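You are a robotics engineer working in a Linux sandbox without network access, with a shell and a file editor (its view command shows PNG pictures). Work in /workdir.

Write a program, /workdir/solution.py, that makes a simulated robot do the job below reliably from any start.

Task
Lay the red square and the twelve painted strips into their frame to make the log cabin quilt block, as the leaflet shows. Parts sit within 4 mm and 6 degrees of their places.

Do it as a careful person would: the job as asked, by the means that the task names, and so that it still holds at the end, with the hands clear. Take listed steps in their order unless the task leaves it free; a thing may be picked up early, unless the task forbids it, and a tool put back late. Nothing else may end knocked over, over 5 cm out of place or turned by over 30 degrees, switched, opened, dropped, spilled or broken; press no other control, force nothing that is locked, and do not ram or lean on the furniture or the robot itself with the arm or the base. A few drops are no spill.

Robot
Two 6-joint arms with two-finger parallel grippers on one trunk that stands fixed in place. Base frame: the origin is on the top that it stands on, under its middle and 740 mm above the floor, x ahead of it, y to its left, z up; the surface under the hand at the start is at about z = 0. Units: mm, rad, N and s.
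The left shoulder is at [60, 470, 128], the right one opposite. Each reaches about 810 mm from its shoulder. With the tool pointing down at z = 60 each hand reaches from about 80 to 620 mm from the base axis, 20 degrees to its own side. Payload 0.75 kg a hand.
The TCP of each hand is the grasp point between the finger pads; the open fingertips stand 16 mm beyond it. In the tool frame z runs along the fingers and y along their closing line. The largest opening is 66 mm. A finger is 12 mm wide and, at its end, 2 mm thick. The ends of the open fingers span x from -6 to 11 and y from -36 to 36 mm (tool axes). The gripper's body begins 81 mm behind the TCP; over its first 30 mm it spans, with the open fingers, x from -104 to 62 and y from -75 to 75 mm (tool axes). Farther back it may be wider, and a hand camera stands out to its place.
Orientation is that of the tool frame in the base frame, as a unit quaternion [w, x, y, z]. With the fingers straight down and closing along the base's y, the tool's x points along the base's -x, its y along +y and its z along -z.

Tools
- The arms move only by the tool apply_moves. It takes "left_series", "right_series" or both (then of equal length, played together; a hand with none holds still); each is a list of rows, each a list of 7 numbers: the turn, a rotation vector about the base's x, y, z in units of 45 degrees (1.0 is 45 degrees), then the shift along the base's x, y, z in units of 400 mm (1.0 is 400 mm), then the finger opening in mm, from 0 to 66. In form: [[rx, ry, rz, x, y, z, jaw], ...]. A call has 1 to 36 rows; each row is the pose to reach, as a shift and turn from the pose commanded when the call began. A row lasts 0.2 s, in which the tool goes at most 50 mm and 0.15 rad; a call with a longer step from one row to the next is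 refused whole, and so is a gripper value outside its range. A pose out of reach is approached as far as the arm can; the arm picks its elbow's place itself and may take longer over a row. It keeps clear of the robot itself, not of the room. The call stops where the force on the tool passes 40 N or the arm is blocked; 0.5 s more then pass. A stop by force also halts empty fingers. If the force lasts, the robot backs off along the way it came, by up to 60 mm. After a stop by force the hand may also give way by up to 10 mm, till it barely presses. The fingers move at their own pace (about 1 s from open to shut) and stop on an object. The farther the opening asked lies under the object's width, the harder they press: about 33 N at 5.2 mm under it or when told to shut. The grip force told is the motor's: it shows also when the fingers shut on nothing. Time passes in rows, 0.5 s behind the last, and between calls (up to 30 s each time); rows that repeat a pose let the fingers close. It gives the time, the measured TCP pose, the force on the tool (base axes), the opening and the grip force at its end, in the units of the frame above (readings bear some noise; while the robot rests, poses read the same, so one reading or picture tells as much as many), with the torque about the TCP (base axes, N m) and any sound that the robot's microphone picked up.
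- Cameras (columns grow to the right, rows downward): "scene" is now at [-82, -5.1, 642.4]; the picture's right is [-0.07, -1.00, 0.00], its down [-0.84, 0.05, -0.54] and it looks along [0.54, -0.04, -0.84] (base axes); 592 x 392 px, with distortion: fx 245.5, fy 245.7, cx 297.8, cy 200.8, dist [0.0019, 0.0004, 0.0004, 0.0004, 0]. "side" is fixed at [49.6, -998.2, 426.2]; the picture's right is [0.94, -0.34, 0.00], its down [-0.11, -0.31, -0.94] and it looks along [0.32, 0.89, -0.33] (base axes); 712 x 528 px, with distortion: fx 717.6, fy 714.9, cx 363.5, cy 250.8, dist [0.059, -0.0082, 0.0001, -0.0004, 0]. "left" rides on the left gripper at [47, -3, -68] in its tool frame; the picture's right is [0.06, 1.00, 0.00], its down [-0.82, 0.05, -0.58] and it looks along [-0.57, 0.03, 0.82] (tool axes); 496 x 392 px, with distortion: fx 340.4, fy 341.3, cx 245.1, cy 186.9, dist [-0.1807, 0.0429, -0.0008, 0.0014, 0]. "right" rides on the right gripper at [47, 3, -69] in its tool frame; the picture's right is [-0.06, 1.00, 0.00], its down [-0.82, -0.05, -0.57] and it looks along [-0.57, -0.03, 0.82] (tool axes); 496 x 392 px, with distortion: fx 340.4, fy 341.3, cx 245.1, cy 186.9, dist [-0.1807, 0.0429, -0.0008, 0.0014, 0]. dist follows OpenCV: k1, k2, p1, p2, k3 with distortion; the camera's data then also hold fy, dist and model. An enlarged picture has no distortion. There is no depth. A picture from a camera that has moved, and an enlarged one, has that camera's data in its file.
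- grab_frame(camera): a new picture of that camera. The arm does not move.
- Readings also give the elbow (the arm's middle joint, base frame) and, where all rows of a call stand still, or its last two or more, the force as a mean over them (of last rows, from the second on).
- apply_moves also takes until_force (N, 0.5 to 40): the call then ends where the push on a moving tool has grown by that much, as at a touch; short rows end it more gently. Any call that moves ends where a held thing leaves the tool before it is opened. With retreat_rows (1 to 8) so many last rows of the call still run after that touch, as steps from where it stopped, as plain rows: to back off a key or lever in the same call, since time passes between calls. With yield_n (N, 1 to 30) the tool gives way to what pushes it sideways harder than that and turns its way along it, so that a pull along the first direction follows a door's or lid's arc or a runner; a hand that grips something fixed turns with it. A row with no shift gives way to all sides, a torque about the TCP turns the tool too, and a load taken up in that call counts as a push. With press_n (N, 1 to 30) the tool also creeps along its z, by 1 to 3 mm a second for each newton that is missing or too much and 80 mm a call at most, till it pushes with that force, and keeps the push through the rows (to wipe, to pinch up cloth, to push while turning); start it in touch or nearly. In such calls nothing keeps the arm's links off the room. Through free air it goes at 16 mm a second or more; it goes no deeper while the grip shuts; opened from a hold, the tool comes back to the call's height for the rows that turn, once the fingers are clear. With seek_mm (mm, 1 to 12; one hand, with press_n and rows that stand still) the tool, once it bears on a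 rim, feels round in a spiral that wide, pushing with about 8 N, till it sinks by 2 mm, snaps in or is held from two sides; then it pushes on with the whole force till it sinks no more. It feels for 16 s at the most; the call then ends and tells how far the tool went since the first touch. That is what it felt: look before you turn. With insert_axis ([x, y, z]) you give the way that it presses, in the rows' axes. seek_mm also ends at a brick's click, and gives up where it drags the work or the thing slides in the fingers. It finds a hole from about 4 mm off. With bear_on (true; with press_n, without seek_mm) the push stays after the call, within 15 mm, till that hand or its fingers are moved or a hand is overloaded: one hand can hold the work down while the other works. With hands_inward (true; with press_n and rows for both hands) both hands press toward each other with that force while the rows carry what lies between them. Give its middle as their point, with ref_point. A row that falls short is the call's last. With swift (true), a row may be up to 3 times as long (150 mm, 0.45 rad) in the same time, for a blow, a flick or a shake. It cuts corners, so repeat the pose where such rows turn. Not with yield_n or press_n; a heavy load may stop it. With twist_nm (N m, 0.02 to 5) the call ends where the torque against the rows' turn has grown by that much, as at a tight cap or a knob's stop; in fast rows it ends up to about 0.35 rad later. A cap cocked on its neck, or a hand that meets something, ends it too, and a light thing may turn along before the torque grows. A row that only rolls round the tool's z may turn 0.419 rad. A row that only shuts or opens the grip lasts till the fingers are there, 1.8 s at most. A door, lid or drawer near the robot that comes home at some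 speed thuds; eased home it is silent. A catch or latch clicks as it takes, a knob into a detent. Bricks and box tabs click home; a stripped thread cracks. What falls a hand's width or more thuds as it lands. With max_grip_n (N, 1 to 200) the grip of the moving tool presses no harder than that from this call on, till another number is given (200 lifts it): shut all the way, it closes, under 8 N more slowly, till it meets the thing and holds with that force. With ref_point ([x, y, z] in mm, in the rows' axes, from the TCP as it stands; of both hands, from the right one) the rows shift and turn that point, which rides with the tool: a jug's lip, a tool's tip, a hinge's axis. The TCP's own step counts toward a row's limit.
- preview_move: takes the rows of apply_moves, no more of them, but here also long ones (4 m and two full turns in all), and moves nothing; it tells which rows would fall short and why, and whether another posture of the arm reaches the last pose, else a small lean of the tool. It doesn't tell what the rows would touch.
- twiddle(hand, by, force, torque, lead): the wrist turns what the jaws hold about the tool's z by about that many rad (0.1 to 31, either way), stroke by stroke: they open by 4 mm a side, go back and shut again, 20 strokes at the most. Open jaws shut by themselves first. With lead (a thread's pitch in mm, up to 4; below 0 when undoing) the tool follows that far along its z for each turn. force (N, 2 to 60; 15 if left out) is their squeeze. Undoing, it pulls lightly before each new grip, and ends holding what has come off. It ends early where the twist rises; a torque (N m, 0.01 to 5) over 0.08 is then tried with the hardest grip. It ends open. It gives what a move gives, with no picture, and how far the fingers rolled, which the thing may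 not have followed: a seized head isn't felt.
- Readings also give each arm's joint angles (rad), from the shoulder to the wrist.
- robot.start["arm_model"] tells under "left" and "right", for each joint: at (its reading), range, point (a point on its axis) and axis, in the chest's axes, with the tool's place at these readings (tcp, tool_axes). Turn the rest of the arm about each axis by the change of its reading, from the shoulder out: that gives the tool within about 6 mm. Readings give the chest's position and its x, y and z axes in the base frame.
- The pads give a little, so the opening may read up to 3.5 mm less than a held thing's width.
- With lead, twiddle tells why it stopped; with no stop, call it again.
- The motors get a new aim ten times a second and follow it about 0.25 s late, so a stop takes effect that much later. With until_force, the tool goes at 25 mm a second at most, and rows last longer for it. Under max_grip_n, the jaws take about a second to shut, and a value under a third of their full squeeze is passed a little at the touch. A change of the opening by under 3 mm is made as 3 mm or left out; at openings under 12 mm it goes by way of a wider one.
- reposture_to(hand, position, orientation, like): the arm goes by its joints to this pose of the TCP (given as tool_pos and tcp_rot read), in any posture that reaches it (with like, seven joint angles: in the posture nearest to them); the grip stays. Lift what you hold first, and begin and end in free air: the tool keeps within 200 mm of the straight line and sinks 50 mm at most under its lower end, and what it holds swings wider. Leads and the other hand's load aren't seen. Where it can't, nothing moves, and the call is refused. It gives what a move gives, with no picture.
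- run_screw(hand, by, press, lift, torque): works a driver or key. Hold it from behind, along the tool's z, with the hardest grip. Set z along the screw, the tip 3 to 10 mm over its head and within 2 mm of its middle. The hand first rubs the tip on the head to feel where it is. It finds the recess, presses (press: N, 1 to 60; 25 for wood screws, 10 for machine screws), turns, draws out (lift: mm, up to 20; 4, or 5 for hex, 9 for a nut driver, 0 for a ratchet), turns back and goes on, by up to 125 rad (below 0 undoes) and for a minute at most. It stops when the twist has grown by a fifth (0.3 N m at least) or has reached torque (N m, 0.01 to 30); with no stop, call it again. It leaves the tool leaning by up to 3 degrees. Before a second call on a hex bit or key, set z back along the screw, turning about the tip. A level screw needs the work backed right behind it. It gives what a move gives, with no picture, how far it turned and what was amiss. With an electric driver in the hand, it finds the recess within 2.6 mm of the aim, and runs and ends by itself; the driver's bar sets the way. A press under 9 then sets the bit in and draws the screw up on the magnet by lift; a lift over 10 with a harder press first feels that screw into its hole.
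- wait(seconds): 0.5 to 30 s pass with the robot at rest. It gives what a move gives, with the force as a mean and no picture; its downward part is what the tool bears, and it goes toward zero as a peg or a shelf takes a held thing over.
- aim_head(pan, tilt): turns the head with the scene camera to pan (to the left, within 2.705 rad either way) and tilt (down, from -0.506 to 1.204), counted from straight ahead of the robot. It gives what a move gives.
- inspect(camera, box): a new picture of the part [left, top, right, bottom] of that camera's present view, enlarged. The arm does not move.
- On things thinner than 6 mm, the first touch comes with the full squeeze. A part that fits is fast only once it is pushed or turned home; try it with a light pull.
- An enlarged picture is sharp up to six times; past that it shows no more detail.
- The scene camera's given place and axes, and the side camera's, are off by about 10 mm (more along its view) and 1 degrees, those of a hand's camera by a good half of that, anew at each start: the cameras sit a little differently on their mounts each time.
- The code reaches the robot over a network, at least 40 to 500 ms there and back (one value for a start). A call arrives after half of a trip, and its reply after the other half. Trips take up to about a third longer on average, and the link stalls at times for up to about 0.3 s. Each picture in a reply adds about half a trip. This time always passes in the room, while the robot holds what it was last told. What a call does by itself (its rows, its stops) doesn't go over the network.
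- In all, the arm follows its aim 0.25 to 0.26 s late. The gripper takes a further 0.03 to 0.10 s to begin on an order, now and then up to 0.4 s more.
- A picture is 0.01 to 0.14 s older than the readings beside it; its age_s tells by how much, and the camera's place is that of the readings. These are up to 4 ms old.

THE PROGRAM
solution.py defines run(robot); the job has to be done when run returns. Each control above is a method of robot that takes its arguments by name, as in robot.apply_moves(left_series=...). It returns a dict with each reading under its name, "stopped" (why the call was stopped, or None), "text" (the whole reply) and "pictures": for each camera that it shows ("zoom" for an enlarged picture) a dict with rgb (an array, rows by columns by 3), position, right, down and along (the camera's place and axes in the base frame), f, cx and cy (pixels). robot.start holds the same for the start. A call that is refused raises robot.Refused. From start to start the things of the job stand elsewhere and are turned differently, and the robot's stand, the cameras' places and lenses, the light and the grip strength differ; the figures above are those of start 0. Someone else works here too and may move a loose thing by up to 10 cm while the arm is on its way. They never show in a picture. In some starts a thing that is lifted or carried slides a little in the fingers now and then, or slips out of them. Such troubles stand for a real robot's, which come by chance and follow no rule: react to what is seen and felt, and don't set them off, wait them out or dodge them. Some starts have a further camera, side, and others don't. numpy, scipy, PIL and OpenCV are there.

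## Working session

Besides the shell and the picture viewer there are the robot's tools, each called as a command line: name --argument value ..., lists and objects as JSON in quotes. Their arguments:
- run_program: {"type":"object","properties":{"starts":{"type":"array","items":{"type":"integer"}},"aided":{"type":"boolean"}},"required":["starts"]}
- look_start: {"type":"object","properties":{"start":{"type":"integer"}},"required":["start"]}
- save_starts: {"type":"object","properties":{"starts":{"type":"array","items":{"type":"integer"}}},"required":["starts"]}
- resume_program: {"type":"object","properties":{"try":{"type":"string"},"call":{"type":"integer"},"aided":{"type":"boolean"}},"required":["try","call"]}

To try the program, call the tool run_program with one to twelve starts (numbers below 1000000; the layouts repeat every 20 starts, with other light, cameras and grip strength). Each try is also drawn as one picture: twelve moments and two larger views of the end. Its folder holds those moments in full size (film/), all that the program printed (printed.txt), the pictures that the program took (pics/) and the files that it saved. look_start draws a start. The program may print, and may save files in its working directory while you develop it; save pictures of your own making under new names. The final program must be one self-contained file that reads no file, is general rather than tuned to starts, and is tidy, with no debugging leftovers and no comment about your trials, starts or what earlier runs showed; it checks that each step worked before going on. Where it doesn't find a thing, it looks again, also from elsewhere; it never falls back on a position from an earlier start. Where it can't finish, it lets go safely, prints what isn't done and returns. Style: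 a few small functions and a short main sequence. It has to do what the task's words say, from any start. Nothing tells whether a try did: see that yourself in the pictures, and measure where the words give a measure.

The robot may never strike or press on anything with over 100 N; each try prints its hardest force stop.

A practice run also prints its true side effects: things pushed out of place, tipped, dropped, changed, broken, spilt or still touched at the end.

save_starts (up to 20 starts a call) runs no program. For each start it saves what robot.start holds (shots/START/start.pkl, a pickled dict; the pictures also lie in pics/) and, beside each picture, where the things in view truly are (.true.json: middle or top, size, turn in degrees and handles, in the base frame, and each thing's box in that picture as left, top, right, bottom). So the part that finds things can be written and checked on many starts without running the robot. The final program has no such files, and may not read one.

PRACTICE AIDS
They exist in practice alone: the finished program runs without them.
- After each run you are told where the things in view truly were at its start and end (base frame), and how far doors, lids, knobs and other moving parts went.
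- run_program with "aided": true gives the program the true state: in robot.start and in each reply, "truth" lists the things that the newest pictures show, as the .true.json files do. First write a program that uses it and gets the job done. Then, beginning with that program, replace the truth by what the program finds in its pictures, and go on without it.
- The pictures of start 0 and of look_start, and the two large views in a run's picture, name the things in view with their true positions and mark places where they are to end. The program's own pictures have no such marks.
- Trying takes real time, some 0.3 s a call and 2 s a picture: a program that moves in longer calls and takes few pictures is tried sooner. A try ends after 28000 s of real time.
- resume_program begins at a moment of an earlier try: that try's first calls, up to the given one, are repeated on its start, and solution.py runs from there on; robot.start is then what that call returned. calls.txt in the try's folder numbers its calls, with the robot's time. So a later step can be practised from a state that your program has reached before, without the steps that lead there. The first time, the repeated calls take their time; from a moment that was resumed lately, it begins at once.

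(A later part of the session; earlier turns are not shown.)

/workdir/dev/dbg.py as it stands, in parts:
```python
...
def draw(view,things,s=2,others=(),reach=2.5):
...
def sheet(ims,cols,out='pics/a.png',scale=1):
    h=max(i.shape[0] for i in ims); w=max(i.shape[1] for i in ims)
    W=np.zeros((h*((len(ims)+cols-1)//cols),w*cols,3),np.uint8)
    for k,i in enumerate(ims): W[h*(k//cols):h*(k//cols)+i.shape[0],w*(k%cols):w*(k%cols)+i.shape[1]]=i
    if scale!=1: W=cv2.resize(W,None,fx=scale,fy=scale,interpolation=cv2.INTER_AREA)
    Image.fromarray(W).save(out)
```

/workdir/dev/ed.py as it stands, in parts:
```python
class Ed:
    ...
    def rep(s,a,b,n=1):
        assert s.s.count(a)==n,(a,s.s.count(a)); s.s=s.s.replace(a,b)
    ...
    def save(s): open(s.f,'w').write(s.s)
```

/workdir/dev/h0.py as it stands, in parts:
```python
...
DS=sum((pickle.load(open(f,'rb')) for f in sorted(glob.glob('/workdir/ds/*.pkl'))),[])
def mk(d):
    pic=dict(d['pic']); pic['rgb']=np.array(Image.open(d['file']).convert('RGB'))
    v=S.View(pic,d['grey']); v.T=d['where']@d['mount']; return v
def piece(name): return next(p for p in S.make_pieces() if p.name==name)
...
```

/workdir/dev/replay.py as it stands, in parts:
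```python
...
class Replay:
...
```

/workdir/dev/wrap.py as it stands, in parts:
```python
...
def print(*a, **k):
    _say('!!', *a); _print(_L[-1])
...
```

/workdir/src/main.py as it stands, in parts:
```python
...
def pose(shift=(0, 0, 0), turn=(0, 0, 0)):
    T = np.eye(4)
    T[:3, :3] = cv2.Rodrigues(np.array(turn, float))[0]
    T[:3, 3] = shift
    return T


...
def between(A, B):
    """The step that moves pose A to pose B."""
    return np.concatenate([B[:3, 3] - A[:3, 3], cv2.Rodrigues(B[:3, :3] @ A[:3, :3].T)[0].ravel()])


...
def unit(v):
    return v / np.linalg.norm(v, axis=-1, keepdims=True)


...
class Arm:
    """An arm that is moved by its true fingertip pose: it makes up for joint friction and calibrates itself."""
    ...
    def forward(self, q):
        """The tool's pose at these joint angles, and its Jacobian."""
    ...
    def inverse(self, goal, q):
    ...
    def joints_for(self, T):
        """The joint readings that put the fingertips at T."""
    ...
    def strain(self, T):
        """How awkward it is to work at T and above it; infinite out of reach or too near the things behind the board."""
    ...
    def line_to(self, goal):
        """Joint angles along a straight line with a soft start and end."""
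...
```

```bash
cd /workdir; sed -n 720,1100p src/main.py; cat dev/wrap.py; cat dev/ed.py
```

```text
        view, frame.T, frame.slack = best_view(views, T), at_height(T, FLOOR), slack(30, 5)
        given = view.T
        fit(view, [frame], (10, 6, 4, 2.5, 2.5), camera=first * np.diag(slack(8, .6, 8, .6) ** 2))
        if frame.match < .45:
            raise Setback('the frame is not clear')
        if first:
            self.fix, view.T = view.T @ inv(given), given
            for view in views:
                view.T = self.fix @ view.T
        frame.slack = slack(.5, .2)

    def find(self, piece, views):
        """Looks for a piece all over these pictures. Returns how sure that is; one that is not seen gets no pose."""
        best, others = (0, None), self.things(piece)
        for piece.T in search(views, piece, others):
            best = max(best, (pin_down(best_view(views, piece.T), piece, others, 10), piece.T), key=lambda found: found[0])
            if best[0] > 1.1:
                break
        piece.T, piece.slack = best[1], slack(3, 3)
        return best[0]

    def find_pieces(self, views):
        """Finds the pieces that are not laid; those of one colour are tried in both orders."""
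        loose = [piece for piece in self.pieces if not piece.laid]
        for piece in loose:
            piece.T = None
        for colour in {piece.colour for piece in loose}:
            results = []
            for order in permutations(piece for piece in loose if piece.colour == colour):
                for piece in order:
                    piece.T = None
                results.append((sum(self.find(piece, views) for piece in order), [(piece, piece.T) for piece in order]))
            for piece, piece.T in max(results, key=lambda result: result[0])[1]:
                piece.laid = self.in_place(piece, 12, 30)

    def survey(self):
        views = [self.zoom((350, y), 250) for y in (280, -50, -380)]
        self.find_frame(views)
        self.check_block()
        self.find_pieces(views)

    def check_block(self):
        """Measures the frame and the pieces in it; those that are far from their places no longer count as laid."""
        view, block = self.zoom(self.frame.T[:2, 3], 135), [piece for piece in self.pieces if piece.laid]
        self.frame.slack = slack(3, 1)
        for piece in block:
            piece.T, piece.slack = self.frame.T @ piece.place, slack(3, 2)
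        fit(view, [self.frame] + block, (20, 12, 6, 4, 2.5, 2.5))
        self.frame.slack = slack(.5, .2)
        if self.frame.match < .6:
            raise Setback('the frame has moved')
        for piece in reversed(block):
            if piece.match < .7 and not pin_down(view, piece, self.things(piece), 20):
                self.find(piece, [view])
            piece.laid, piece.slack = self.in_place(piece, 12, 30), slack(.7, .5)

    def misfit(self, piece):
        """The shift and the turn that part a piece from its place."""
        steps = [between(np.eye(4), inv(self.frame.T @ piece.place) @ piece.T @ turn) for turn in piece.turns()]
        return min(steps, key=lambda step: np.linalg.norm(step[3:]))

    def in_place(self, piece, mm, degrees):
        return piece.T is not None and (np.linalg.norm(self.misfit(piece).reshape(2, 3), axis=1) < (mm, degrees * DEG)).all()

    def bulge(self):
        """How far the block stands out beyond its outline at the worst, and that spot of the outline, with y outward."""
        block, worst = [piece for piece in self.pieces if piece.laid], (0, None)
        for k, piece in product(range(4), block):
            side = spin(k * np.pi / 2)
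            edge = max(p.corners(inv(side) @ p.place)[:, 1].max() for p in block)
            x, y, z = piece.corners(inv(self.frame.T @ side) @ piece.T).T
            out = np.maximum(y - edge + (y > edge - 3) * (z < THICK - 1) * z / 2, 0)
            if out.max() > worst[0]:
                along = .3 * x.mean() + .7 * np.average(x, weights=out)
                worst = out.max(), self.frame.T @ side @ pose((along, edge, RIM + 2.5))
        return worst


class Job:
    """The steps of the work."""

    def __init__(self, robot):
        self.scene, self.arms = Scene(robot), [Arm(robot, 'right'), Arm(robot, 'left')]
        self.frame, self.lost, self.nudges = self.scene.frame, True, 0

    def use(self, arm=None):
        for other in self.arms:
            if other is not arm:
                other.park()

    def look(self, arm):
        """Takes a picture with the hand camera and measures the held piece, the arm and what lies round."""
        view = arm.view()
        if piece := arm.held:
            for swung in (0, 15, -15, 30, -30):
                piece.T, piece.slack = arm.where() @ pose(turn=(0, swung * DEG, 0)) @ arm.hold, slack(2, 1, 2, 2)
                fit(view, [piece], (25, 12, 6, 3, 2.5))
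                if piece.match > .55:
                    break
            else:
                raise Setback(f'the {piece.name} is not well in hand')
            arm.hold = squared(inv(arm.where()) @ piece.T)
            view.label[view.cover(piece)] = BLACK
        arm.sight(view, self.scene.things(arm.held))
        return view

    def look_at_block(self, arm):
        view = self.look(arm)
        block = [t for t in self.scene.things(arm.held) if (t is self.frame or t.laid) and view.shows(t)]
        if sum(t.seen for t in block if t.match > .6) < 25:
            raise Setback('the frame has moved')

    def watch(self, arm, target, turn=0):
        """Looks at a point of the table from well above."""
        way = target[:2] - arm.points[0, :2]
        spot = arm.points[0, :2] + unit(way) * np.clip(np.linalg.norm(way) - 60, 200, 490)
        self.use(arm)
        arm.rise()
        arm.jaw = 66
        arm.move(pose((*spot, 160), (0, 0, np.arctan2(way[1], way[0]) + turn)) @ pose(turn=(0, np.pi, 0)))
        if arm.mount is None:
            arm.meet_camera(self.frame)
        return self.look(arm)

    def calibrate(self, arm):
        for target, turn in ((self.frame.T[:3, 3], 0), (np.array([400, 280 * arm.side - 50]), 1.5), (self.frame.T[:3, 3], -1)):
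            self.watch(arm, target, turn * arm.side)

    def seek(self, piece):
        """Looks for a missing piece again with the scene camera, then with the hand cameras."""
        self.use()
        self.scene.survey()
        for arm, (x, y) in product(self.arms, ((480, 500), (450, 250), (400, 0), (150, 150))):
            if piece.T is None:
                self.scene.find(piece, [self.watch(arm, np.array([x, y * arm.side]))])
        if piece.T is None:
            raise Setback(f'the {piece.name} is not in sight')

    def crowding(self, piece, tool):
        """How badly the open fingers at this pose would meet the ground or other things."""
        half = piece.stance()[1][1] / 2
        X = apply(tool, np.array(list(product((-7, 0, 7), (-half - 12, -half - 6, half + 6, half + 12), (0, -8)))))
        inside = any(thing.contains(X) for thing in self.scene.things(piece))
        return 6 * inside + 2 * max(0, piece.corners()[:, 2].min() + 1 - X[:, 2].min())

    def plan(self, arm, piece, source, targets):
        """The cheapest way for this arm to carry the piece from source to a target: cost and the grip to take."""
        best = np.inf, None
        for (cost, grip, held), turn in product(grips(piece), piece.turns()):
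            if cost < best[0] and (cost := cost + arm.strain(source @ turn @ grip)) < best[0]:
                cost += min(arm.strain(T @ turn @ held) for T in targets)
                if cost < best[0] and (cost := cost + (source is piece.T and self.crowding(piece, source @ turn @ grip))) < best[0]:
                    best = cost, turn @ grip
        return best

    def places(self, piece):
        return [self.frame.T @ piece.place @ turn for turn in piece.turns()]

    def asides(self, arm, piece):
        """Free poses on the bare table: between the arms, or for a piece on edge so far tipped that it falls flat."""
        if piece.flat():
            spots = [pose((x, y, TABLE + THICK / 2), (0, 0, np.pi / 2)) for x, y in product((125, 75), (0, 70, -70))]
        else:
            axes, size = piece.stance()
            way = np.sign(piece.T[:3, 2] @ (piece.T - self.frame.T)[:3, 3]) * arm.side
            height = TABLE + size[1:] @ (np.sin(50 * DEG), np.cos(50 * DEG)) / 2
            spots = [pose((75, y * arm.side, height), (arm.side * 50 * DEG, 0, 0)) @ spin((way < 0) * np.pi) @ axes.T
                     for y in (170, 240, 100)]
        spot = min(spots, key=lambda T: any(t.contains(piece.bulk(T, 20)) for t in self.scene.things(piece)))
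        return [spot @ turn for turn in piece.turns()] if piece.flat() else [spot]

    def pick(self, arm, piece, grip):
        """Takes the piece, with a look from above and one from near."""
        self.use(arm)
        width = piece.stance()[1][1]
        for arm.jaw, height in ((66, None), (width + 14, DEPTH + 9)):
            tool = piece.T @ grip
            arm.move(moved(tool, np.r_[-height * tool[:3, 2], 0, 0, 0]) if height else at_height(tool, CRUISE))
            if not pin_down(self.look(arm), piece, self.scene.things(piece), 25):
                self.scene.find(piece, [self.watch(arm, tool[:3, 3])])
                return False
            if np.linalg.norm(between(tool, piece.T @ grip) * (1, 1, 1, 60, 60, 60)) > (8 if height else 25):
                return False
        arm.move(piece.T @ grip, 1.5, 3)
        arm.set_jaw(0)
        if not -4 < arm.width - width < 2:
            raise Setback(f'the fingers missed the {piece.name}')
        arm.held, arm.hold, piece.laid = piece, squared(inv(arm.where()) @ piece.T), False
        arm.rise()
        return True

    def release(self, arm, play):
        piece = arm.held
        piece.T, piece.slack, arm.held = arm.where() @ arm.hold, slack(4, 3), None
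        arm.set_jaw(min(66, arm.width + 1.5 + 2 * play))
        arm.move(arm.where() @ pose((0, 0, -20)))
        arm.rise()

    def put_aside(self, arm, targets):
        tool = min((T @ inv(arm.hold) for T in targets), key=arm.strain)
        arm.move(at_height(tool, CRUISE))
        arm.move(pose((0, 0, 12)) @ tool)
        arm.move(pose((0, 0, 1)) @ tool, 2.5, 3)
        self.release(arm, 4)

    def lay(self, arm):
        """Lowers the held piece beside its place, slides it up to the block and lets it drop in."""
        piece = arm.held
        turn = min(piece.turns(), key=lambda turn: arm.strain(self.frame.T @ piece.place @ turn @ inv(arm.hold)))
        squeeze, along = {PINK: 1, PURPLE: 2}.get(piece.colour, 0), self.lengthwise(piece)

        def tool(out, up):
            return self.frame.T @ piece.place @ pose((along, out, up)) @ turn @ inv(arm.hold)

        def height():
            tips = apply(tool(0, 0), np.array([(-4.5, 0, 0), (4.5, 0, 0)]))
            return max(FLOOR + THICK + 2.3 - tips[:, 2].min(), (RIM + 2.5) * (squeeze > 0))

        if arm.strain(tool(0, 0)) == np.inf:
            raise Setback(f'the {piece.name} has turned in the hand')
        gap = 6 * (piece.colour != RED)
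        arm.move(at_height(tool(gap, 0), CRUISE))
        self.look_at_block(arm)
        arm.move(tool(gap, 20))
        self.look_at_block(arm)
        if piece.colour == RED:
            arm.move(tool(0, 2), 1.2)
        else:
            if arm.move(tool(gap, height()), 1.6)[2] < -3:
                raise Setback(f'the {piece.name} came down on something')
            self.look(arm)
            arm.move(tool(-squeeze, height()), 1.2, 4)
        self.release(arm, 1.5)
        piece.laid, self.nudges = True, 0

    def lengthwise(self, piece):
        """A strip that ends at one wall keeps a little away from it."""
        middle = (piece.place[:3, 3] @ piece.place[:3, 0])
        return -1.2 * np.sign(round(middle)) if abs(middle) + piece.size[0] / 2 > 87 else 0

    def bring(self, piece):
        """One carry: into the frame where an arm can do that with ease, else to where the other arm can."""
        plans = []
        for arm in self.arms:
            asides = self.asides(arm, piece)
            cost, grip = self.plan(arm, piece, piece.T, asides)
            if piece.flat():
                cost += 4 + min(self.plan(other, piece, asides[0], self.places(piece))[0] for other in self.arms)
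                plans.append((*self.plan(arm, piece, piece.T, self.places(piece)), arm, None))
            plans.append((cost, grip, arm, asides))
        _, grip, arm, asides = min(plans, key=lambda plan: plan[0])
        if grip is None:
            raise Setback(f'the {piece.name} is out of reach')
        if not self.pick(arm, piece, grip):
            arm.rise()
        elif asides:
            self.put_aside(arm, asides)
        else:
            self.lay(arm)
            self.use()
            self.scene.check_block()

    def nudge(self, bulge, spot):
        """Pushes what stands out back to the block's outline with one fingertip; the other passes above the block."""
        options = []
        for arm, flip, lean in product(self.arms, (0, np.pi), np.array([0, 10, -10, 20, -20, 30, -30]) * DEG):
            tool = pose((0, 0, 4.5 * abs(np.sin(lean))), (-10 * DEG, 0, 0)) @ pose((0, -33, 0), (0, 0, flip))
            tool = tool @ pose(turn=(0, np.pi + lean, 0))
            options.append((arm.strain(spot @ tool) + 10 * lean ** 2, arm, tool))
        cost, arm, tool = min(options, key=lambda option: option[0])
        self.nudges += 1
        if cost == np.inf:
            return
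        self.use(arm)
        arm.jaw, start = 66, spot @ pose((0, bulge + 5, 0)) @ tool
        for above in (at_height(start, CRUISE), pose((0, 0, 15)) @ start):
            arm.move(above)
            self.look_at_block(arm)
        arm.move(start, 1.6, 3)
        arm.move(spot @ tool, 1.2, 3)
        arm.move(spot @ pose((0, 5, 3)) @ tool)
        self.use()
        self.scene.check_block()

    def let_go(self):
        """Puts down what the hands hold and takes them out of the way."""
        for arm in self.arms:
            if arm.held and arm.width > 10:
                arm.rise()
                self.put_aside(arm, self.asides(arm, arm.held))
            elif arm.jaw == 0:
                arm.held = None
                arm.set_jaw(min(66, arm.width + 5))
        self.use()

    def step(self):
        """Does the next thing that is needed. Returns whether all is done."""
        if self.lost:
            self.let_go()
            self.scene.survey()
            self.lost = False
        for arm in self.arms:
            if arm.mount is None:
                self.calibrate(arm)
        bulge, spot = self.scene.bulge()
        piece = next((piece for piece in self.scene.pieces if not piece.laid), None)
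        if bulge > 2.4 and self.nudges < 5:
            self.nudge(bulge, spot)
        elif piece is None:
            return True
        elif piece.T is None:
            self.seek(piece)
        else:
            self.bring(piece)
        return False


def run(robot):
    job = Job(robot)
    for _ in range(70):
        try:
            if job.step():
                break
        except Setback as setback:
            print(setback)
            job.lost = True
    job.let_go()
    undone = [piece.name for piece in job.scene.pieces if not job.scene.in_place(piece, 4, 6)]
    print('Not in place: ' + ', '.join(undone) if undone else 'The block is laid.')


# ---- development wrapper
import pickle as _pk, time as _time, traceback as _tb
np.set_printoptions(precision=1, suppress=True, linewidth=200)
_D = np.array([1, 1, 1, DEG, DEG, DEG])
class _Rec:
    def __init__(s, robot):
        s.robot, s.start, s.Refused, s.log, s.n, s.truth = robot, robot.start, robot.Refused, [], 0, {}
        s.t = 0
    def __getattr__(s, name):
        def call(**kw):
            r = getattr(s.robot, name)(**kw)
            s.n += 1
            s.t = r.get('t', s.t)
            for t in r.get('truth') or []: s.truth[t['name'].replace('center', 'red').replace('quilt block ', '')] = t
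            c = {k: v for k, v in r.items() if k != 'pictures'}
            c['pictures'] = {k: {a: b for a, b in p.items() if a != 'rgb'} for k, p in (r.get('pictures') or {}).items()}
            s.log.append((name, kw, c))
            return r
        return call
_R = [None]
_L = []
def _say(*a): _L.append(' '.join((f'[{_R[0].n}] ' + ' '.join(map(str, a))).split()).replace('[ ', '['))
_print = print
def print(*a, **k):
    _say('!!', *a); _print(_L[-1])
def _hook(cls, name, after):
    old = getattr(cls, name)
    def new(self, *a, **k):
        n0 = _R[0].n
        out = old(self, *a, **k)
        after(self, out, _R[0].n - n0, *a, **k)
        return out
    setattr(cls, name, new)
def _sh(n): return ''.join(w[:1] if w in ('short', 'long') else w[:3] for w in n.split()[:2]) if 'strip' in n else n[:5]
def _show(t): return f'{_sh(t.name)} ' + ('None' if t.T is None else f'{t.T[:3,3]} {heading(t.T)/DEG:.1f} tilt {np.arccos(min(1,abs(t.T[2,2])))/DEG:.0f} m{t.match:.2f}')
def _survey(job, out, n, *a, **k):
    for t in [job.frame] + [p for p in job.pieces if not p.laid]:
        tr = _R[0].truth.get(t.name)
        _say('  survey', _show(t), '' if tr is None or t.T is None else f'err {t.T[:3,3]-tr["centre"]}')
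_hook(Scene, 'survey', _survey)
_old_sight = Arm.sight
def _sight(arm, view, things, *a, **k):
    arm.fix = np.zeros(6); T0 = arm.where()
    ok = _old_sight(arm, view, things, *a, **k)
    _say('  sight', arm.hand, ok, 'at', arm.where()[:3, 3], 'innov', between(T0, arm.where()) / _D, 'fix', arm.fix / _D,
         ' '.join(f'{_sh(t.name)}:{t.seen}/{t.match:.2f}' for t in things if view.shows(t)))
    if arm.held:
        g = inv(arm.hold)
        _say('    hold', g[:3, 3], 'rot', cv2.Rodrigues(arm.hold[:3, :3] @ (np.diag([-1, 1, -1.]) if arm.hold[1, 1] > 0 else np.diag([1, -1, -1.])))[0].ravel() / DEG, f'm {arm.held.seen}/{arm.held.match:.2f} w {arm.width}')
    return ok
Arm.sight = _sight
_hook(Arm, 'move', lambda arm, out, n, T, within=None, tries=0, **k: within and _say('    move', arm.hand, T[:3, 3], 'n', n, 'err', between(T, arm.where()) / _D, f'F{arm.borne:.0f}'))
_hook(Arm, 'set_jaw', lambda arm, out, n, o: _say('    jaw', o, arm.width))
def _pick(job, out, n, arm, piece, grip, *a):
    _say('PICKED' if out else 'REPLAN', arm.hand, _show(piece), 'grip', grip[:3, 3], f'lean {np.arcsin(grip[0,2])/DEG:.0f} roll {np.arcsin(grip[1,2])/DEG:.0f}', 'hold', out and inv(arm.hold)[:3, 3])
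_hook(Job, 'pick', _pick)
def _true(sc, p):
    t, f = _R[0].truth.get(p.name), _R[0].truth.get('frame')
    if not t: return ''
    F = pose((*f['centre'][:2], 24), (0, 0, ((f['yaw'] + 45) % 90 - 45) * DEG))
    e = apply(inv(F @ p.place), np.array(t['centre'], float))
    return f"={e[0]:.0f},{e[1]:.0f}" + (f",z{e[2]:.0f}" if abs(e[2]) > 1 else '') + (f"t{t['tilt']}" if t['tilt'] > 1 else '')
def _blk(sc, out, n, *a, **k):
    def one(p):
        e = sc.misfit(p) / _D
        return f"{_sh(p.name)[:4].strip()}({e[0]:.1f},{e[1]:.1f},{e[5]:.0f}d" + (f",z{e[2]:.0f},r{e[3]:.0f},p{e[4]:.0f}" if abs(e[2:5]).max() > .5 else '') + f" m{p.match*100:.0f}){_true(sc, p)}"
    _say('BLOCK', _show(sc.frame), ' '.join(one(p) for p in sc.pieces if p.laid))
_hook(Scene, 'check_block', _blk)
_old_nudge = Job.nudge
def _nudge(job, b, spot):
    print('NUDGE', f'{b:.1f}', (inv(job.frame.T) @ spot)[:2, 3], (inv(job.frame.T) @ spot)[:2, 1].round())
    _old_nudge(job, b, spot)
Job.nudge = _nudge
_run = run
def run(robot):
    _R[0] = rec = _Rec(robot)
    t0 = _time.process_time()
    try:
        _run(rec)
    except Exception:
        _print(_tb.format_exc()[-900:]); _say(_tb.format_exc())
    _say('cpu', _time.process_time() - t0)
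    open('log.txt', 'w').write('\n'.join(_L) + '\n')
    if getattr(robot, 'replay', False) is not True:
        _pk.dump(dict(start=robot.start, log=rec.log), open('rec.pkl', 'wb'))
class Ed:
    def __init__(s,f='/workdir/src/main.py'): s.f=f; s.s=open(f).read()
    def rep(s,a,b,n=1):
        assert s.s.count(a)==n,(a,s.s.count(a)); s.s=s.s.replace(a,b)
    def cut(s,a,b,new):
        assert s.s.count(a)==1,(a,s.s.count(a))
        i=s.s.index(a); j=s.s.index(b,i) if b else len(s.s); s.s=s.s[:i]+new+s.s[j:]
    def save(s): open(s.f,'w').write(s.s)
```

```bash
cd /workdir; for f in dev/h0.py dev/h1.py dev/h2.py dev/h3.py dev/dump.py dev/v1.py dev/d2.py dev/lg.sh dev/a3.py; do echo "=== $f"; cat $f; done; ls ds runs
```

```text
=== dev/h0.py
from dbg import *
import glob
DS=sum((pickle.load(open(f,'rb')) for f in sorted(glob.glob('/workdir/ds/*.pkl'))),[])
def mk(d):
    pic=dict(d['pic']); pic['rgb']=np.array(Image.open(d['file']).convert('RGB'))
    v=S.View(pic,d['grey']); v.T=d['where']@d['mount']; return v
def piece(name): return next(p for p in S.make_pieces() if p.name==name)
def things(d,but=None):
    out=[]
    for t in [S.make_frame()]+S.make_pieces():
        if t.name in d['things'] and t.name!=but: t.T,t.slack,t.laid=d['things'][t.name]; out.append(t)
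    return out
def true_centre(d,name):
    "in the program's coordinates, by way of the frame"
    f,t=d['truth']['frame'],d['truth'][name]; F=S.pose((*f['centre'][:2],24),(0,0,((f['yaw']+45)%90-45)*S.DEG))
    G=d['things']['frame'][0]
    return S.apply(S.pose(G[:3,3]-F[:3,3]),np.array(t['centre'],float)-(0,0,.25)) if 0 else S.apply(G@S.inv(F),np.array(t['centre'],float)-(0,0,.25))
=== dev/h1.py
from h0 import *
import collections
by=collections.defaultdict(list)
for d in DS:
    if d['held'] and d['where'][2,3]<48:
        T=d['where']@d['hold']; c=true_centre(d,d['held']); Tp=d['where']@d['pickhold']
        ax=T[:3,0]*np.sign(T[:3,0]@d['where'][:3,0]); R=np.array([ax,np.cross((0,0,1),ax),(0,0,1)])
        tilt=lambda T:np.arccos(min(1,abs(T[2,2])))/S.DEG
        by[d['held']].append(np.r_[R@(T[:3,3]-c),R@(Tp[:3,3]-c),tilt(Tp),d['truth'][d['held']]['tilt']])
for k,v in by.items():
    v=np.array(v); print(k.ljust(19),'vision',v[:,:3].mean(0),v[:,:3].std(0),'pick',v[:,3:6].mean(0),v[:,3:6].std(0),'tilt',v[:,7].round().astype(int),'pickx',v[:,3].round().astype(int))
ims=[]
for d in DS:
    if d['held'] and (d['run'][-3:],d['held'][:7]) in (('205','short c'),('217','short c'),('206','long pi'),('207','short c')) and len(ims)<12:
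        v=mk(d); p=piece(d['held']); p.T=d['where']@d['hold']; ims.append(draw(v,[p])[:560,250:750]); print(d['run'],d['n'],end='; ')
sheet(ims,6,scale=.6)
=== dev/h2.py
# error of the pick-time hold at each look with the piece in hand (tool axes); real slides show as changes
from h0 import *
last=None
for d in DS:
    if d['held']:
        key=(d['run'],d['pickn']); c=true_centre(d,d['held'])
        e=d['where'][:3,:3].T@((d['where']@d['pickhold'])[:3,3]-c); ev=d['where'][:3,:3].T@((d['where']@d['hold'])[:3,3]-c)
        if key!=last: 
            if last and mx>2.6: print(line)
            line=f"{d['run'][-3:]} {d['pickn']} {S._sh(d['held'])} {d['hand'][0]}"; mx=0
        last=key; mx=max(mx,abs(e).max()); line+=f" | {d['n']} pick {e[[0,2]]} vis {ev[[0,2]]} t{d['truth'][d['held']]['tilt']}"
=== dev/h3.py
# pin_down at pick looks with the present code against truth; args: run:n to draw
from h0 import *
ims=[]; want=[a.split(':') for a in sys.argv[1:]]
for d in DS:
    if d['target'] and not d['held'] and [d['run'][-3:],str(d['n'])] in want:
        v=mk(d); ts=things(d); p=next(t for t in ts if t.name==d['target']); c=true_centre(d,p.name); e0=p.T[:3,3]-c
        s=S.pin_down(v,p,[t for t in ts if t is not p],25); R=d['where'][:3,:3].T
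        print(d['run'],d['n'],p.name,'prior',R@e0,'now',R@(p.T[:3,3]-c),f'score {s:.2f} tilt {np.arccos(min(1,abs(p.T[2,2])))/S.DEG:.0f}/{d["truth"][p.name]["tilt"]}')
        ims+=[draw(v,[p])[:,200:800],labels(v)[:,200:800]]
sheet(ims,6,scale=.5)
=== dev/dump.py
# dump.py RUN : replays with the run's own code and stores every hand-camera look
import sys, importlib.util, pickle, copy
run=sys.argv[1]
spec=importlib.util.spec_from_file_location('solution',f'/workdir/runs/{run}/solution.py'); m=importlib.util.module_from_spec(spec); sys.modules['solution']=m; spec.loader.exec_module(m)
from dbg import *
R=Replay(run); out=[]; old=S.Job.look; oldpick=S.Job.pick; st={}
def look(job,arm):
    d=dict(run=run,hand=arm.hand,mount=arm.mount,grey=arm.grey,width=arm.width,where0=arm.where(),held=arm.held and arm.held.name,hold0=arm.hold,pickhold=st.get('hold'),pickn=st.get('n'),
           things={t.name:(t.T,t.slack,getattr(t,'laid',None)) for t in job.scene.things()},target=st.get('target'))
    try: return old(job,arm)
    finally:
        d.update(n=R.i,file=R.last,pic=R.log[R.i-1][2]['pictures'][arm.hand],where=arm.where(),hold=arm.hold,truth=dict(S._R[0].truth)); out.append(d)
def pick(job,arm,piece,grip):
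    st['target']=piece.name
    try: r=oldpick(job,arm,piece,grip)
    finally: st['target']=None
    st['hold']=arm.hold; st['n']=R.i; return r
S.Job.look=look; S.Job.pick=pick; S._print=lambda *a:None
import os; os.chdir('/tmp')
try: S.run(R)
except Done: pass
pickle.dump(out,open(f'/workdir/ds/{run}.pkl','wb')); print(run,len(out),R.i,len(R.log))
=== dev/v1.py
# first survey of recorded runs with the present code
from dbg import *
import time
for run in sys.argv[1:]:
    R=Replay(run); rec=S._Rec(R); S._R[0]=rec; S._L.clear()
    k=next(i for i,c in enumerate(R.log) if c[0]=='aim_head'); R.i=k; R.k=sum(len(c[2]['pictures']) for c in R.log[:k])
    for c in R.log[:k+8]:
        for t in c[2].get('truth') or []: rec.truth[t['name'].replace('center', 'red').replace('quilt block ', '')] = t
    sc=S.Scene(rec); t0=time.process_time(); sc.survey()
    off=sc.frame.T[:3,3]-rec.truth['frame']['centre']; off[2]=0
    out=[]
    for p in sc.pieces:
        t=rec.truth[p.name]
        if p.T is None: out.append(f'{S._sh(p.name)} NONE'); continue
        e=p.T[:3,3]-t['centre']-off; tilt=np.arccos(min(1,abs(p.T[2,2])))/S.DEG
        if abs(e).max()>4 or abs(tilt-t['tilt'])>4: out.append(f"{S._sh(p.name)} {e} t{tilt:.0f}/{t['tilt']} m{p.match:.2f}")
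    print(run,f'{time.process_time()-t0:.0f}s off',off[:2],' | '.join(out))
=== dev/d2.py
# d2.py RUN:n,n RUN:n ... draw fits after look() with each run's own code
import sys, importlib.util, subprocess, pickle
if sys.argv[1]=='one':
    run,want=sys.argv[2].split(':'); want=list(map(int,want.split(',')))
    spec=importlib.util.spec_from_file_location('solution',f'/workdir/runs/{run}/solution.py'); m=importlib.util.module_from_spec(spec); sys.modules['solution']=m; spec.loader.exec_module(m)
    from dbg import *
    ims=[]; old=S.Arm.sight
    def sight(arm,v,things):
        out=old(arm,v,things)
        if S._R[0].n in want: ims.append(draw(v,things)); ims.append(labels(v)); print(run,S._R[0].n,'grey',v.grey)
        return out
    S.Arm.sight=sight; S._print=lambda *a:None
    try: S.run(Replay(run,max(want)+1))
    except Done: pass
    pickle.dump(ims,open(f'/tmp/d2_{run}.pkl','wb'))
else:
    ps=[subprocess.Popen([sys.executable,__file__,'one',a]) for a in sys.argv[1:]]
    [p.wait() for p in ps]
    from dbg import *
    sheet(sum((pickle.load(open(f'/tmp/d2_{a.split(":")[0]}.pkl','rb')) for a in sys.argv[1:]),[]),4,scale=.45)
=== dev/lg.sh
#!/bin/sh
# lg.sh RUN from to [width]
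grep -v survey runs/$1/log.txt | awk -F'[][]' -v a=$2 -v b=$3 '$2>=a && $2<=b' | cut -c1-${4:-220}
=== dev/a3.py
# per lay: true offset in hand before the release, after it, after the rise; and what the program thought
import sys,pickle,re,glob,numpy as np
sys.path.insert(0,'/workdir'); import solution as S
P={p.name:p for p in S.make_pieces()}
def rel(tr,name):
    f,t=tr['quilt block frame'],tr[name.replace('red','center')]
    fy=((f['yaw']+45)%90-45); F=S.pose((*f['centre'][:2],24),(0,0,fy*S.DEG)); T=F@P[name].place
    e=S.apply(S.inv(T),np.array(t['centre'],float)); m=90 if 'red' in name else 180
    return np.r_[e,(t['yaw']-S.heading(T)/S.DEG+m/2)%m-m/2,t['tilt']]
rows=[]
for run in sys.argv[1:]:
    d=pickle.load(open(f'{run}/rec.pkl','rb')); L=[l for l in open(f'{run}/log.txt') if 'survey' not in l]
    tr={}; hist=[]
    for n,k,c in d['log']:
        for t in c.get('truth') or []: tr[t['name']]=t
        hist.append(dict(tr))
    name=None
    for i,l in enumerate(L):
        if 'PICKED' in l: w=l.split(); name=next(n for n in P if S._sh(n).split()[0]==w[3]); hand=w[2]; lean=re.search(r'lean (\S+)',l)[1]
        m=re.match(r'\[(\d+)\] jaw (\S+) (\S+)',l)
        if m and float(m[2])>0 and name and 'move' in L[i-1]:
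            n=int(m[1]); a,b,c=(rel(hist[min(j,len(hist))-1],name) for j in (n-1,n,n+3))
            if abs(a[:2]).max()<15:
                mv=re.search(r'n (\d) err \[(.*?)\] F(\S+)',L[i-1]); e=np.array(mv[2].split(),float)
                f=hist[n-1]['quilt block frame']; R=(S.spin(((f['yaw']+45)%90-45)*S.DEG)@P[name].place)[:3,:3]; e[:3]=R.T@e[:3]
                rows.append((run[-3:],S._sh(name),hand[0],lean,a,b,c,e,int(mv[1]),mv[3],n))
            name=None
f=lambda v:' '.join(f'{x:4.0f}' for x in v)
pickle.dump(rows,open('/tmp/rows.pkl','wb'))
for r in rows:
    if abs(r[6][:2]).max()>2.6 or abs(r[6][3])>3 or r[6][4]>1: print(r[0],r[10],r[1],r[2],r[3].rjust(3),'| held',f(r[4]),'| open',f(r[5]),'| risen',f(r[6]),'| cmd err',r[7][[0,1,2,5]].round(1),r[8],r[9])
A,B,C,E=(np.array([r[k] for r in rows]) for k in (4,5,6,7))
print(len(rows)); print('held',A.mean(0).round(1),A.std(0).round(1)); print('drop',(B-A).mean(0).round(1),(B-A).std(0).round(1)); print('rise',(C-B).mean(0).round(1),(C-B).std(0).round(1)); print('cmd',E.mean(0).round(1),E.std(0).round(1))
ds:
013_start15.pkl
013_start201.pkl
013_start202.pkl
013_start205.pkl
013_start206.pkl
013_start207.pkl
013_start208.pkl
013_start211.pkl
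013_start217.pkl

runs:
002_start0
003_start0
004_start0
005_start0
005_start13
006_start0
006_start13
007_start101
007_start103
007_start105
007_start106
007_start107
007_start108
007_start109
007_start110
007_start111
007_start115
007_start117
007_start119
008_start0
009_start0
010_start0
010_start13
011_start20
011_start33
012_start0
012_start1
012_start15
013_start15
013_start201
013_start202
013_start205
013_start206
013_start207
013_start208
013_start209
013_start211
013_start217
```

```bash
cd /workdir; cat dev/dbg.py; cp src/main.py dev/main_013.py; cat dev/build.sh
```

```text
import numpy as np, cv2, pickle, json, sys
from PIL import Image
sys.path[:0]=['/workdir','/workdir/dev']
import solution as S
from replay import *
np.set_printoptions(precision=1,suppress=True,linewidth=200)
PAL=np.array([(128,128,128),(255,0,0),(255,255,255),(0,200,180),(255,255,0),(0,60,255),(255,150,220),(140,0,220),(130,60,0),(0,0,0),(190,190,190)],np.uint8)
def draw(view,things,s=2,others=(),reach=2.5):
    im=cv2.resize(np.clip(view.raw,0,255).astype(np.uint8),None,fx=s,fy=s,interpolation=cv2.INTER_CUBIC)
    things=[t for t in things if view.shows(t)]
    if things:
        owner,X,slope,off,w=S.find_edges(view,things,list(others),reach)
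        if len(X):
            for p,o,ww in zip((view.project(X)+.5)*s-.5,off,w):
                cv2.circle(im,(int(round(p[0])),int(round(p[1]))),1 if s<3 else 2,(255,0,0) if ww==0 else (0,255,0) if abs(o)<1.2 else (255,0,255),-1)
    return im
def labels(view,s=2): return cv2.resize(PAL[view.label],None,fx=s,fy=s,interpolation=cv2.INTER_NEAREST)
def sheet(ims,cols,out='pics/a.png',scale=1):
    h=max(i.shape[0] for i in ims); w=max(i.shape[1] for i in ims)
    W=np.zeros((h*((len(ims)+cols-1)//cols),w*cols,3),np.uint8)
    for k,i in enumerate(ims): W[h*(k//cols):h*(k//cols)+i.shape[0],w*(k%cols):w*(k%cols)+i.shape[1]]=i
    if scale!=1: W=cv2.resize(W,None,fx=scale,fy=scale,interpolation=cv2.INTER_AREA)
    Image.fromarray(W).save(out)
cd /workdir; cat src/main.py dev/wrap.py > solution.py; python -c "import solution"
```

View /workdir/start0/pics/000_scene.png

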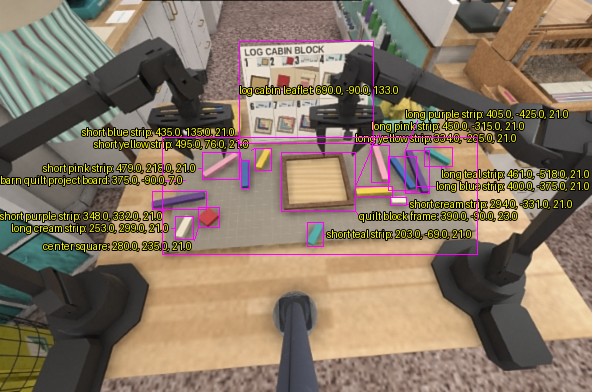

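```bash
cd /workdir/dev; cat > e1.py <<'EOF'
from ed import Ed
e=Ed()
e.rep('''            q = self.q + share * change
            T = self.forward(q)[0]
            T[:3, 3] = start + share * (end - start)
            path.append(self.inverse(T, q))
        return np.array(path)
''','''            q = plain = self.q + share * change
            wanted = self.forward(q)[0]
            wanted[:3, 3] = start + share * (end - start)
            for _ in range(3):
                T, J = self.forward(q)
                A, b = np.r_[J * self.WEIGHTS[:, None], 50 * np.eye(6)], np.r_[between(T, wanted) * self.WEIGHTS, 50 * (plain - q)]
                q = q + np.linalg.lstsq(A, b, rcond=None)[0]
                q[2] = max(q[2], min(plain[2], .25))
            path.append(q)
        return np.array(path)
''')
e.rep('''"""Joint angles along a straight line with a soft start and end."""''','''"""Joint angles along a line, as straight as the arm's reach allows, with a soft start and end."""''')
e.rep('''J = self.forward(goal)[1] * np.array([1, 1, 1, 120, 120, 120])[:, None]''','''J = self.forward(goal)[1] * self.WEIGHTS[:, None]''')
e.rep('''worth asking of a joint
''','''worth asking of a joint
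    WEIGHTS = np.array([1, 1, 1, 120, 120, 120])                # shifts against turns
''')
e.rep('np.mgrid[40:590:2, -660:560:2, level:level + 1]','np.mgrid[-30:660:2, -710:610:2, level:level + 1]')
e.rep('''    best, turn = np.max(scores, 0), np.argmax(scores, 0)
    for _ in range(3):''','''    best, turn = np.max(scores, 0), np.argmax(scores, 0)
    best[:35] = best[-35:] = best[:, :35] = best[:, -35:] = 0
    for _ in range(5):''')
e.rep("((480, 500), (450, 250), (400, 0), (150, 150))","((450, 400), (450, 220), (400, 0), (150, 150))")
e.save()
EOF
python e1.py; sh build.sh; cd /workdir/dev; time python v1.py 013_start209 013_start208
```

```text
013_start209 15s off [-5.8  9.9] lcre [-4.3 -3.5 -0.5] t0/0 m1.00 | ltea [ 8.7 -2.  -0.5] t0/0 m0.99 | lblu [ 5.9 -0.3 -0.5] t0/0 m1.00 | spin [-6.2 -1.  -0.5] t0/0 m1.00 | lpin [ 5.   0.  -0.5] t0/0 m1.00 | spur [-6.9 -0.8 -0.5] t0/0 m0.99 | lpur [ 6.8 -1.3 -0.5] t0/0 m1.00
013_start208 18s off [-1.3  3.9] 
real	0m35.641s
user	0m32.203s
sys	0m1.846s
```

```bash
cd /workdir/dev; cat > t_line.py <<'EOF'
from dbg import *
R=Replay('013_start208'); rng=np.random.default_rng(0)
for hand in ('left','right'):
    a=S.Arm(R,hand); res=[]
    def rnd():
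        while 1:
            T=S.pose((rng.uniform(60,560),a.side*rng.uniform(-200,540),rng.choice([75,160,220])),(0,0,rng.uniform(-3.14,3.14)))@S.pose(turn=(0,np.pi+rng.choice([0,0,10,-10,20,-20,30,-30])*S.DEG,0))
            if a.strain(T)<np.inf: return T
    for k in range(150):
        A,B=rnd(),rnd(); a.q=a.joints_for(A); P=a.line_to(a.joints_for(B)); X=np.array([a.forward(q)[0][:3,3] for q in P])
        s=np.linalg.norm(X[:,:2]-X[0,:2],axis=1)/np.linalg.norm(X[-1,:2]-X[0,:2]); dip=(X[:,2]-min(X[0,2],X[-1,2])).min()
        d=S.unit(X[-1]-X[0]); dev=np.linalg.norm(np.cross(X-X[0],d),axis=1).max()
        tilt=max(np.arccos(-a.forward(q)[0][2,2]) for q in P)/S.DEG
        res.append((dip,dev,tilt,abs(np.diff(P,axis=0)).max()))
    res=np.array(res); print(hand,'dip',np.percentile(res[:,0],[0,2,10,50]),'dev',np.percentile(res[:,1],[50,90,98,100]),'tilt',res[:,2].max(),'jstep',res[:,3].max().round(2))
EOF
python t_line.py
```

```text
left dip [-1. -0.  0.  0.] dev [ 1.9  5.4  9.7 15.2] tilt nan jstep 0.27
right dip [-0.2 -0.   0.   0. ] dev [ 2.1  6.3  8.5 14.5] tilt nan jstep 0.25/workdir/dev/t_line.py:13: RuntimeWarning: invalid value encountered in arccos
  tilt=max(np.arccos(-a.forward(q)[0][2,2]) for q in P)/S.DEG
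```

```bash
cd /workdir/dev; cat > h4.py <<'EOF'
from h0 import *
ims=[]; seen=set()
for d in DS:
    if d['held'] and d['where'][2,3]<62 and d['run'][-3:] in ('201',) and d['held'] not in seen and d['held'][:7] in ('red squ','short c','long cr','long te','short p','long pu') :
        seen.add(d['held'])
        v=mk(d); p=piece(d['held']); p.T=d['where']@d['hold']; ims.append(draw(v,[p])); print(d['run'],d['n'],d['held'],end='; ')
sheet(ims[:6],3,out='../pics/a.png',scale=.55)
EOF
python h4.py
```

```text
013_start201 38 red square; 013_start201 55 short cream strip; 013_start201 85 long cream strip; 013_start201 127 long teal strip; 013_start201 590 short pink strip; 013_start201 658 short purple strip; 013_start201 680 long purple strip; 
```

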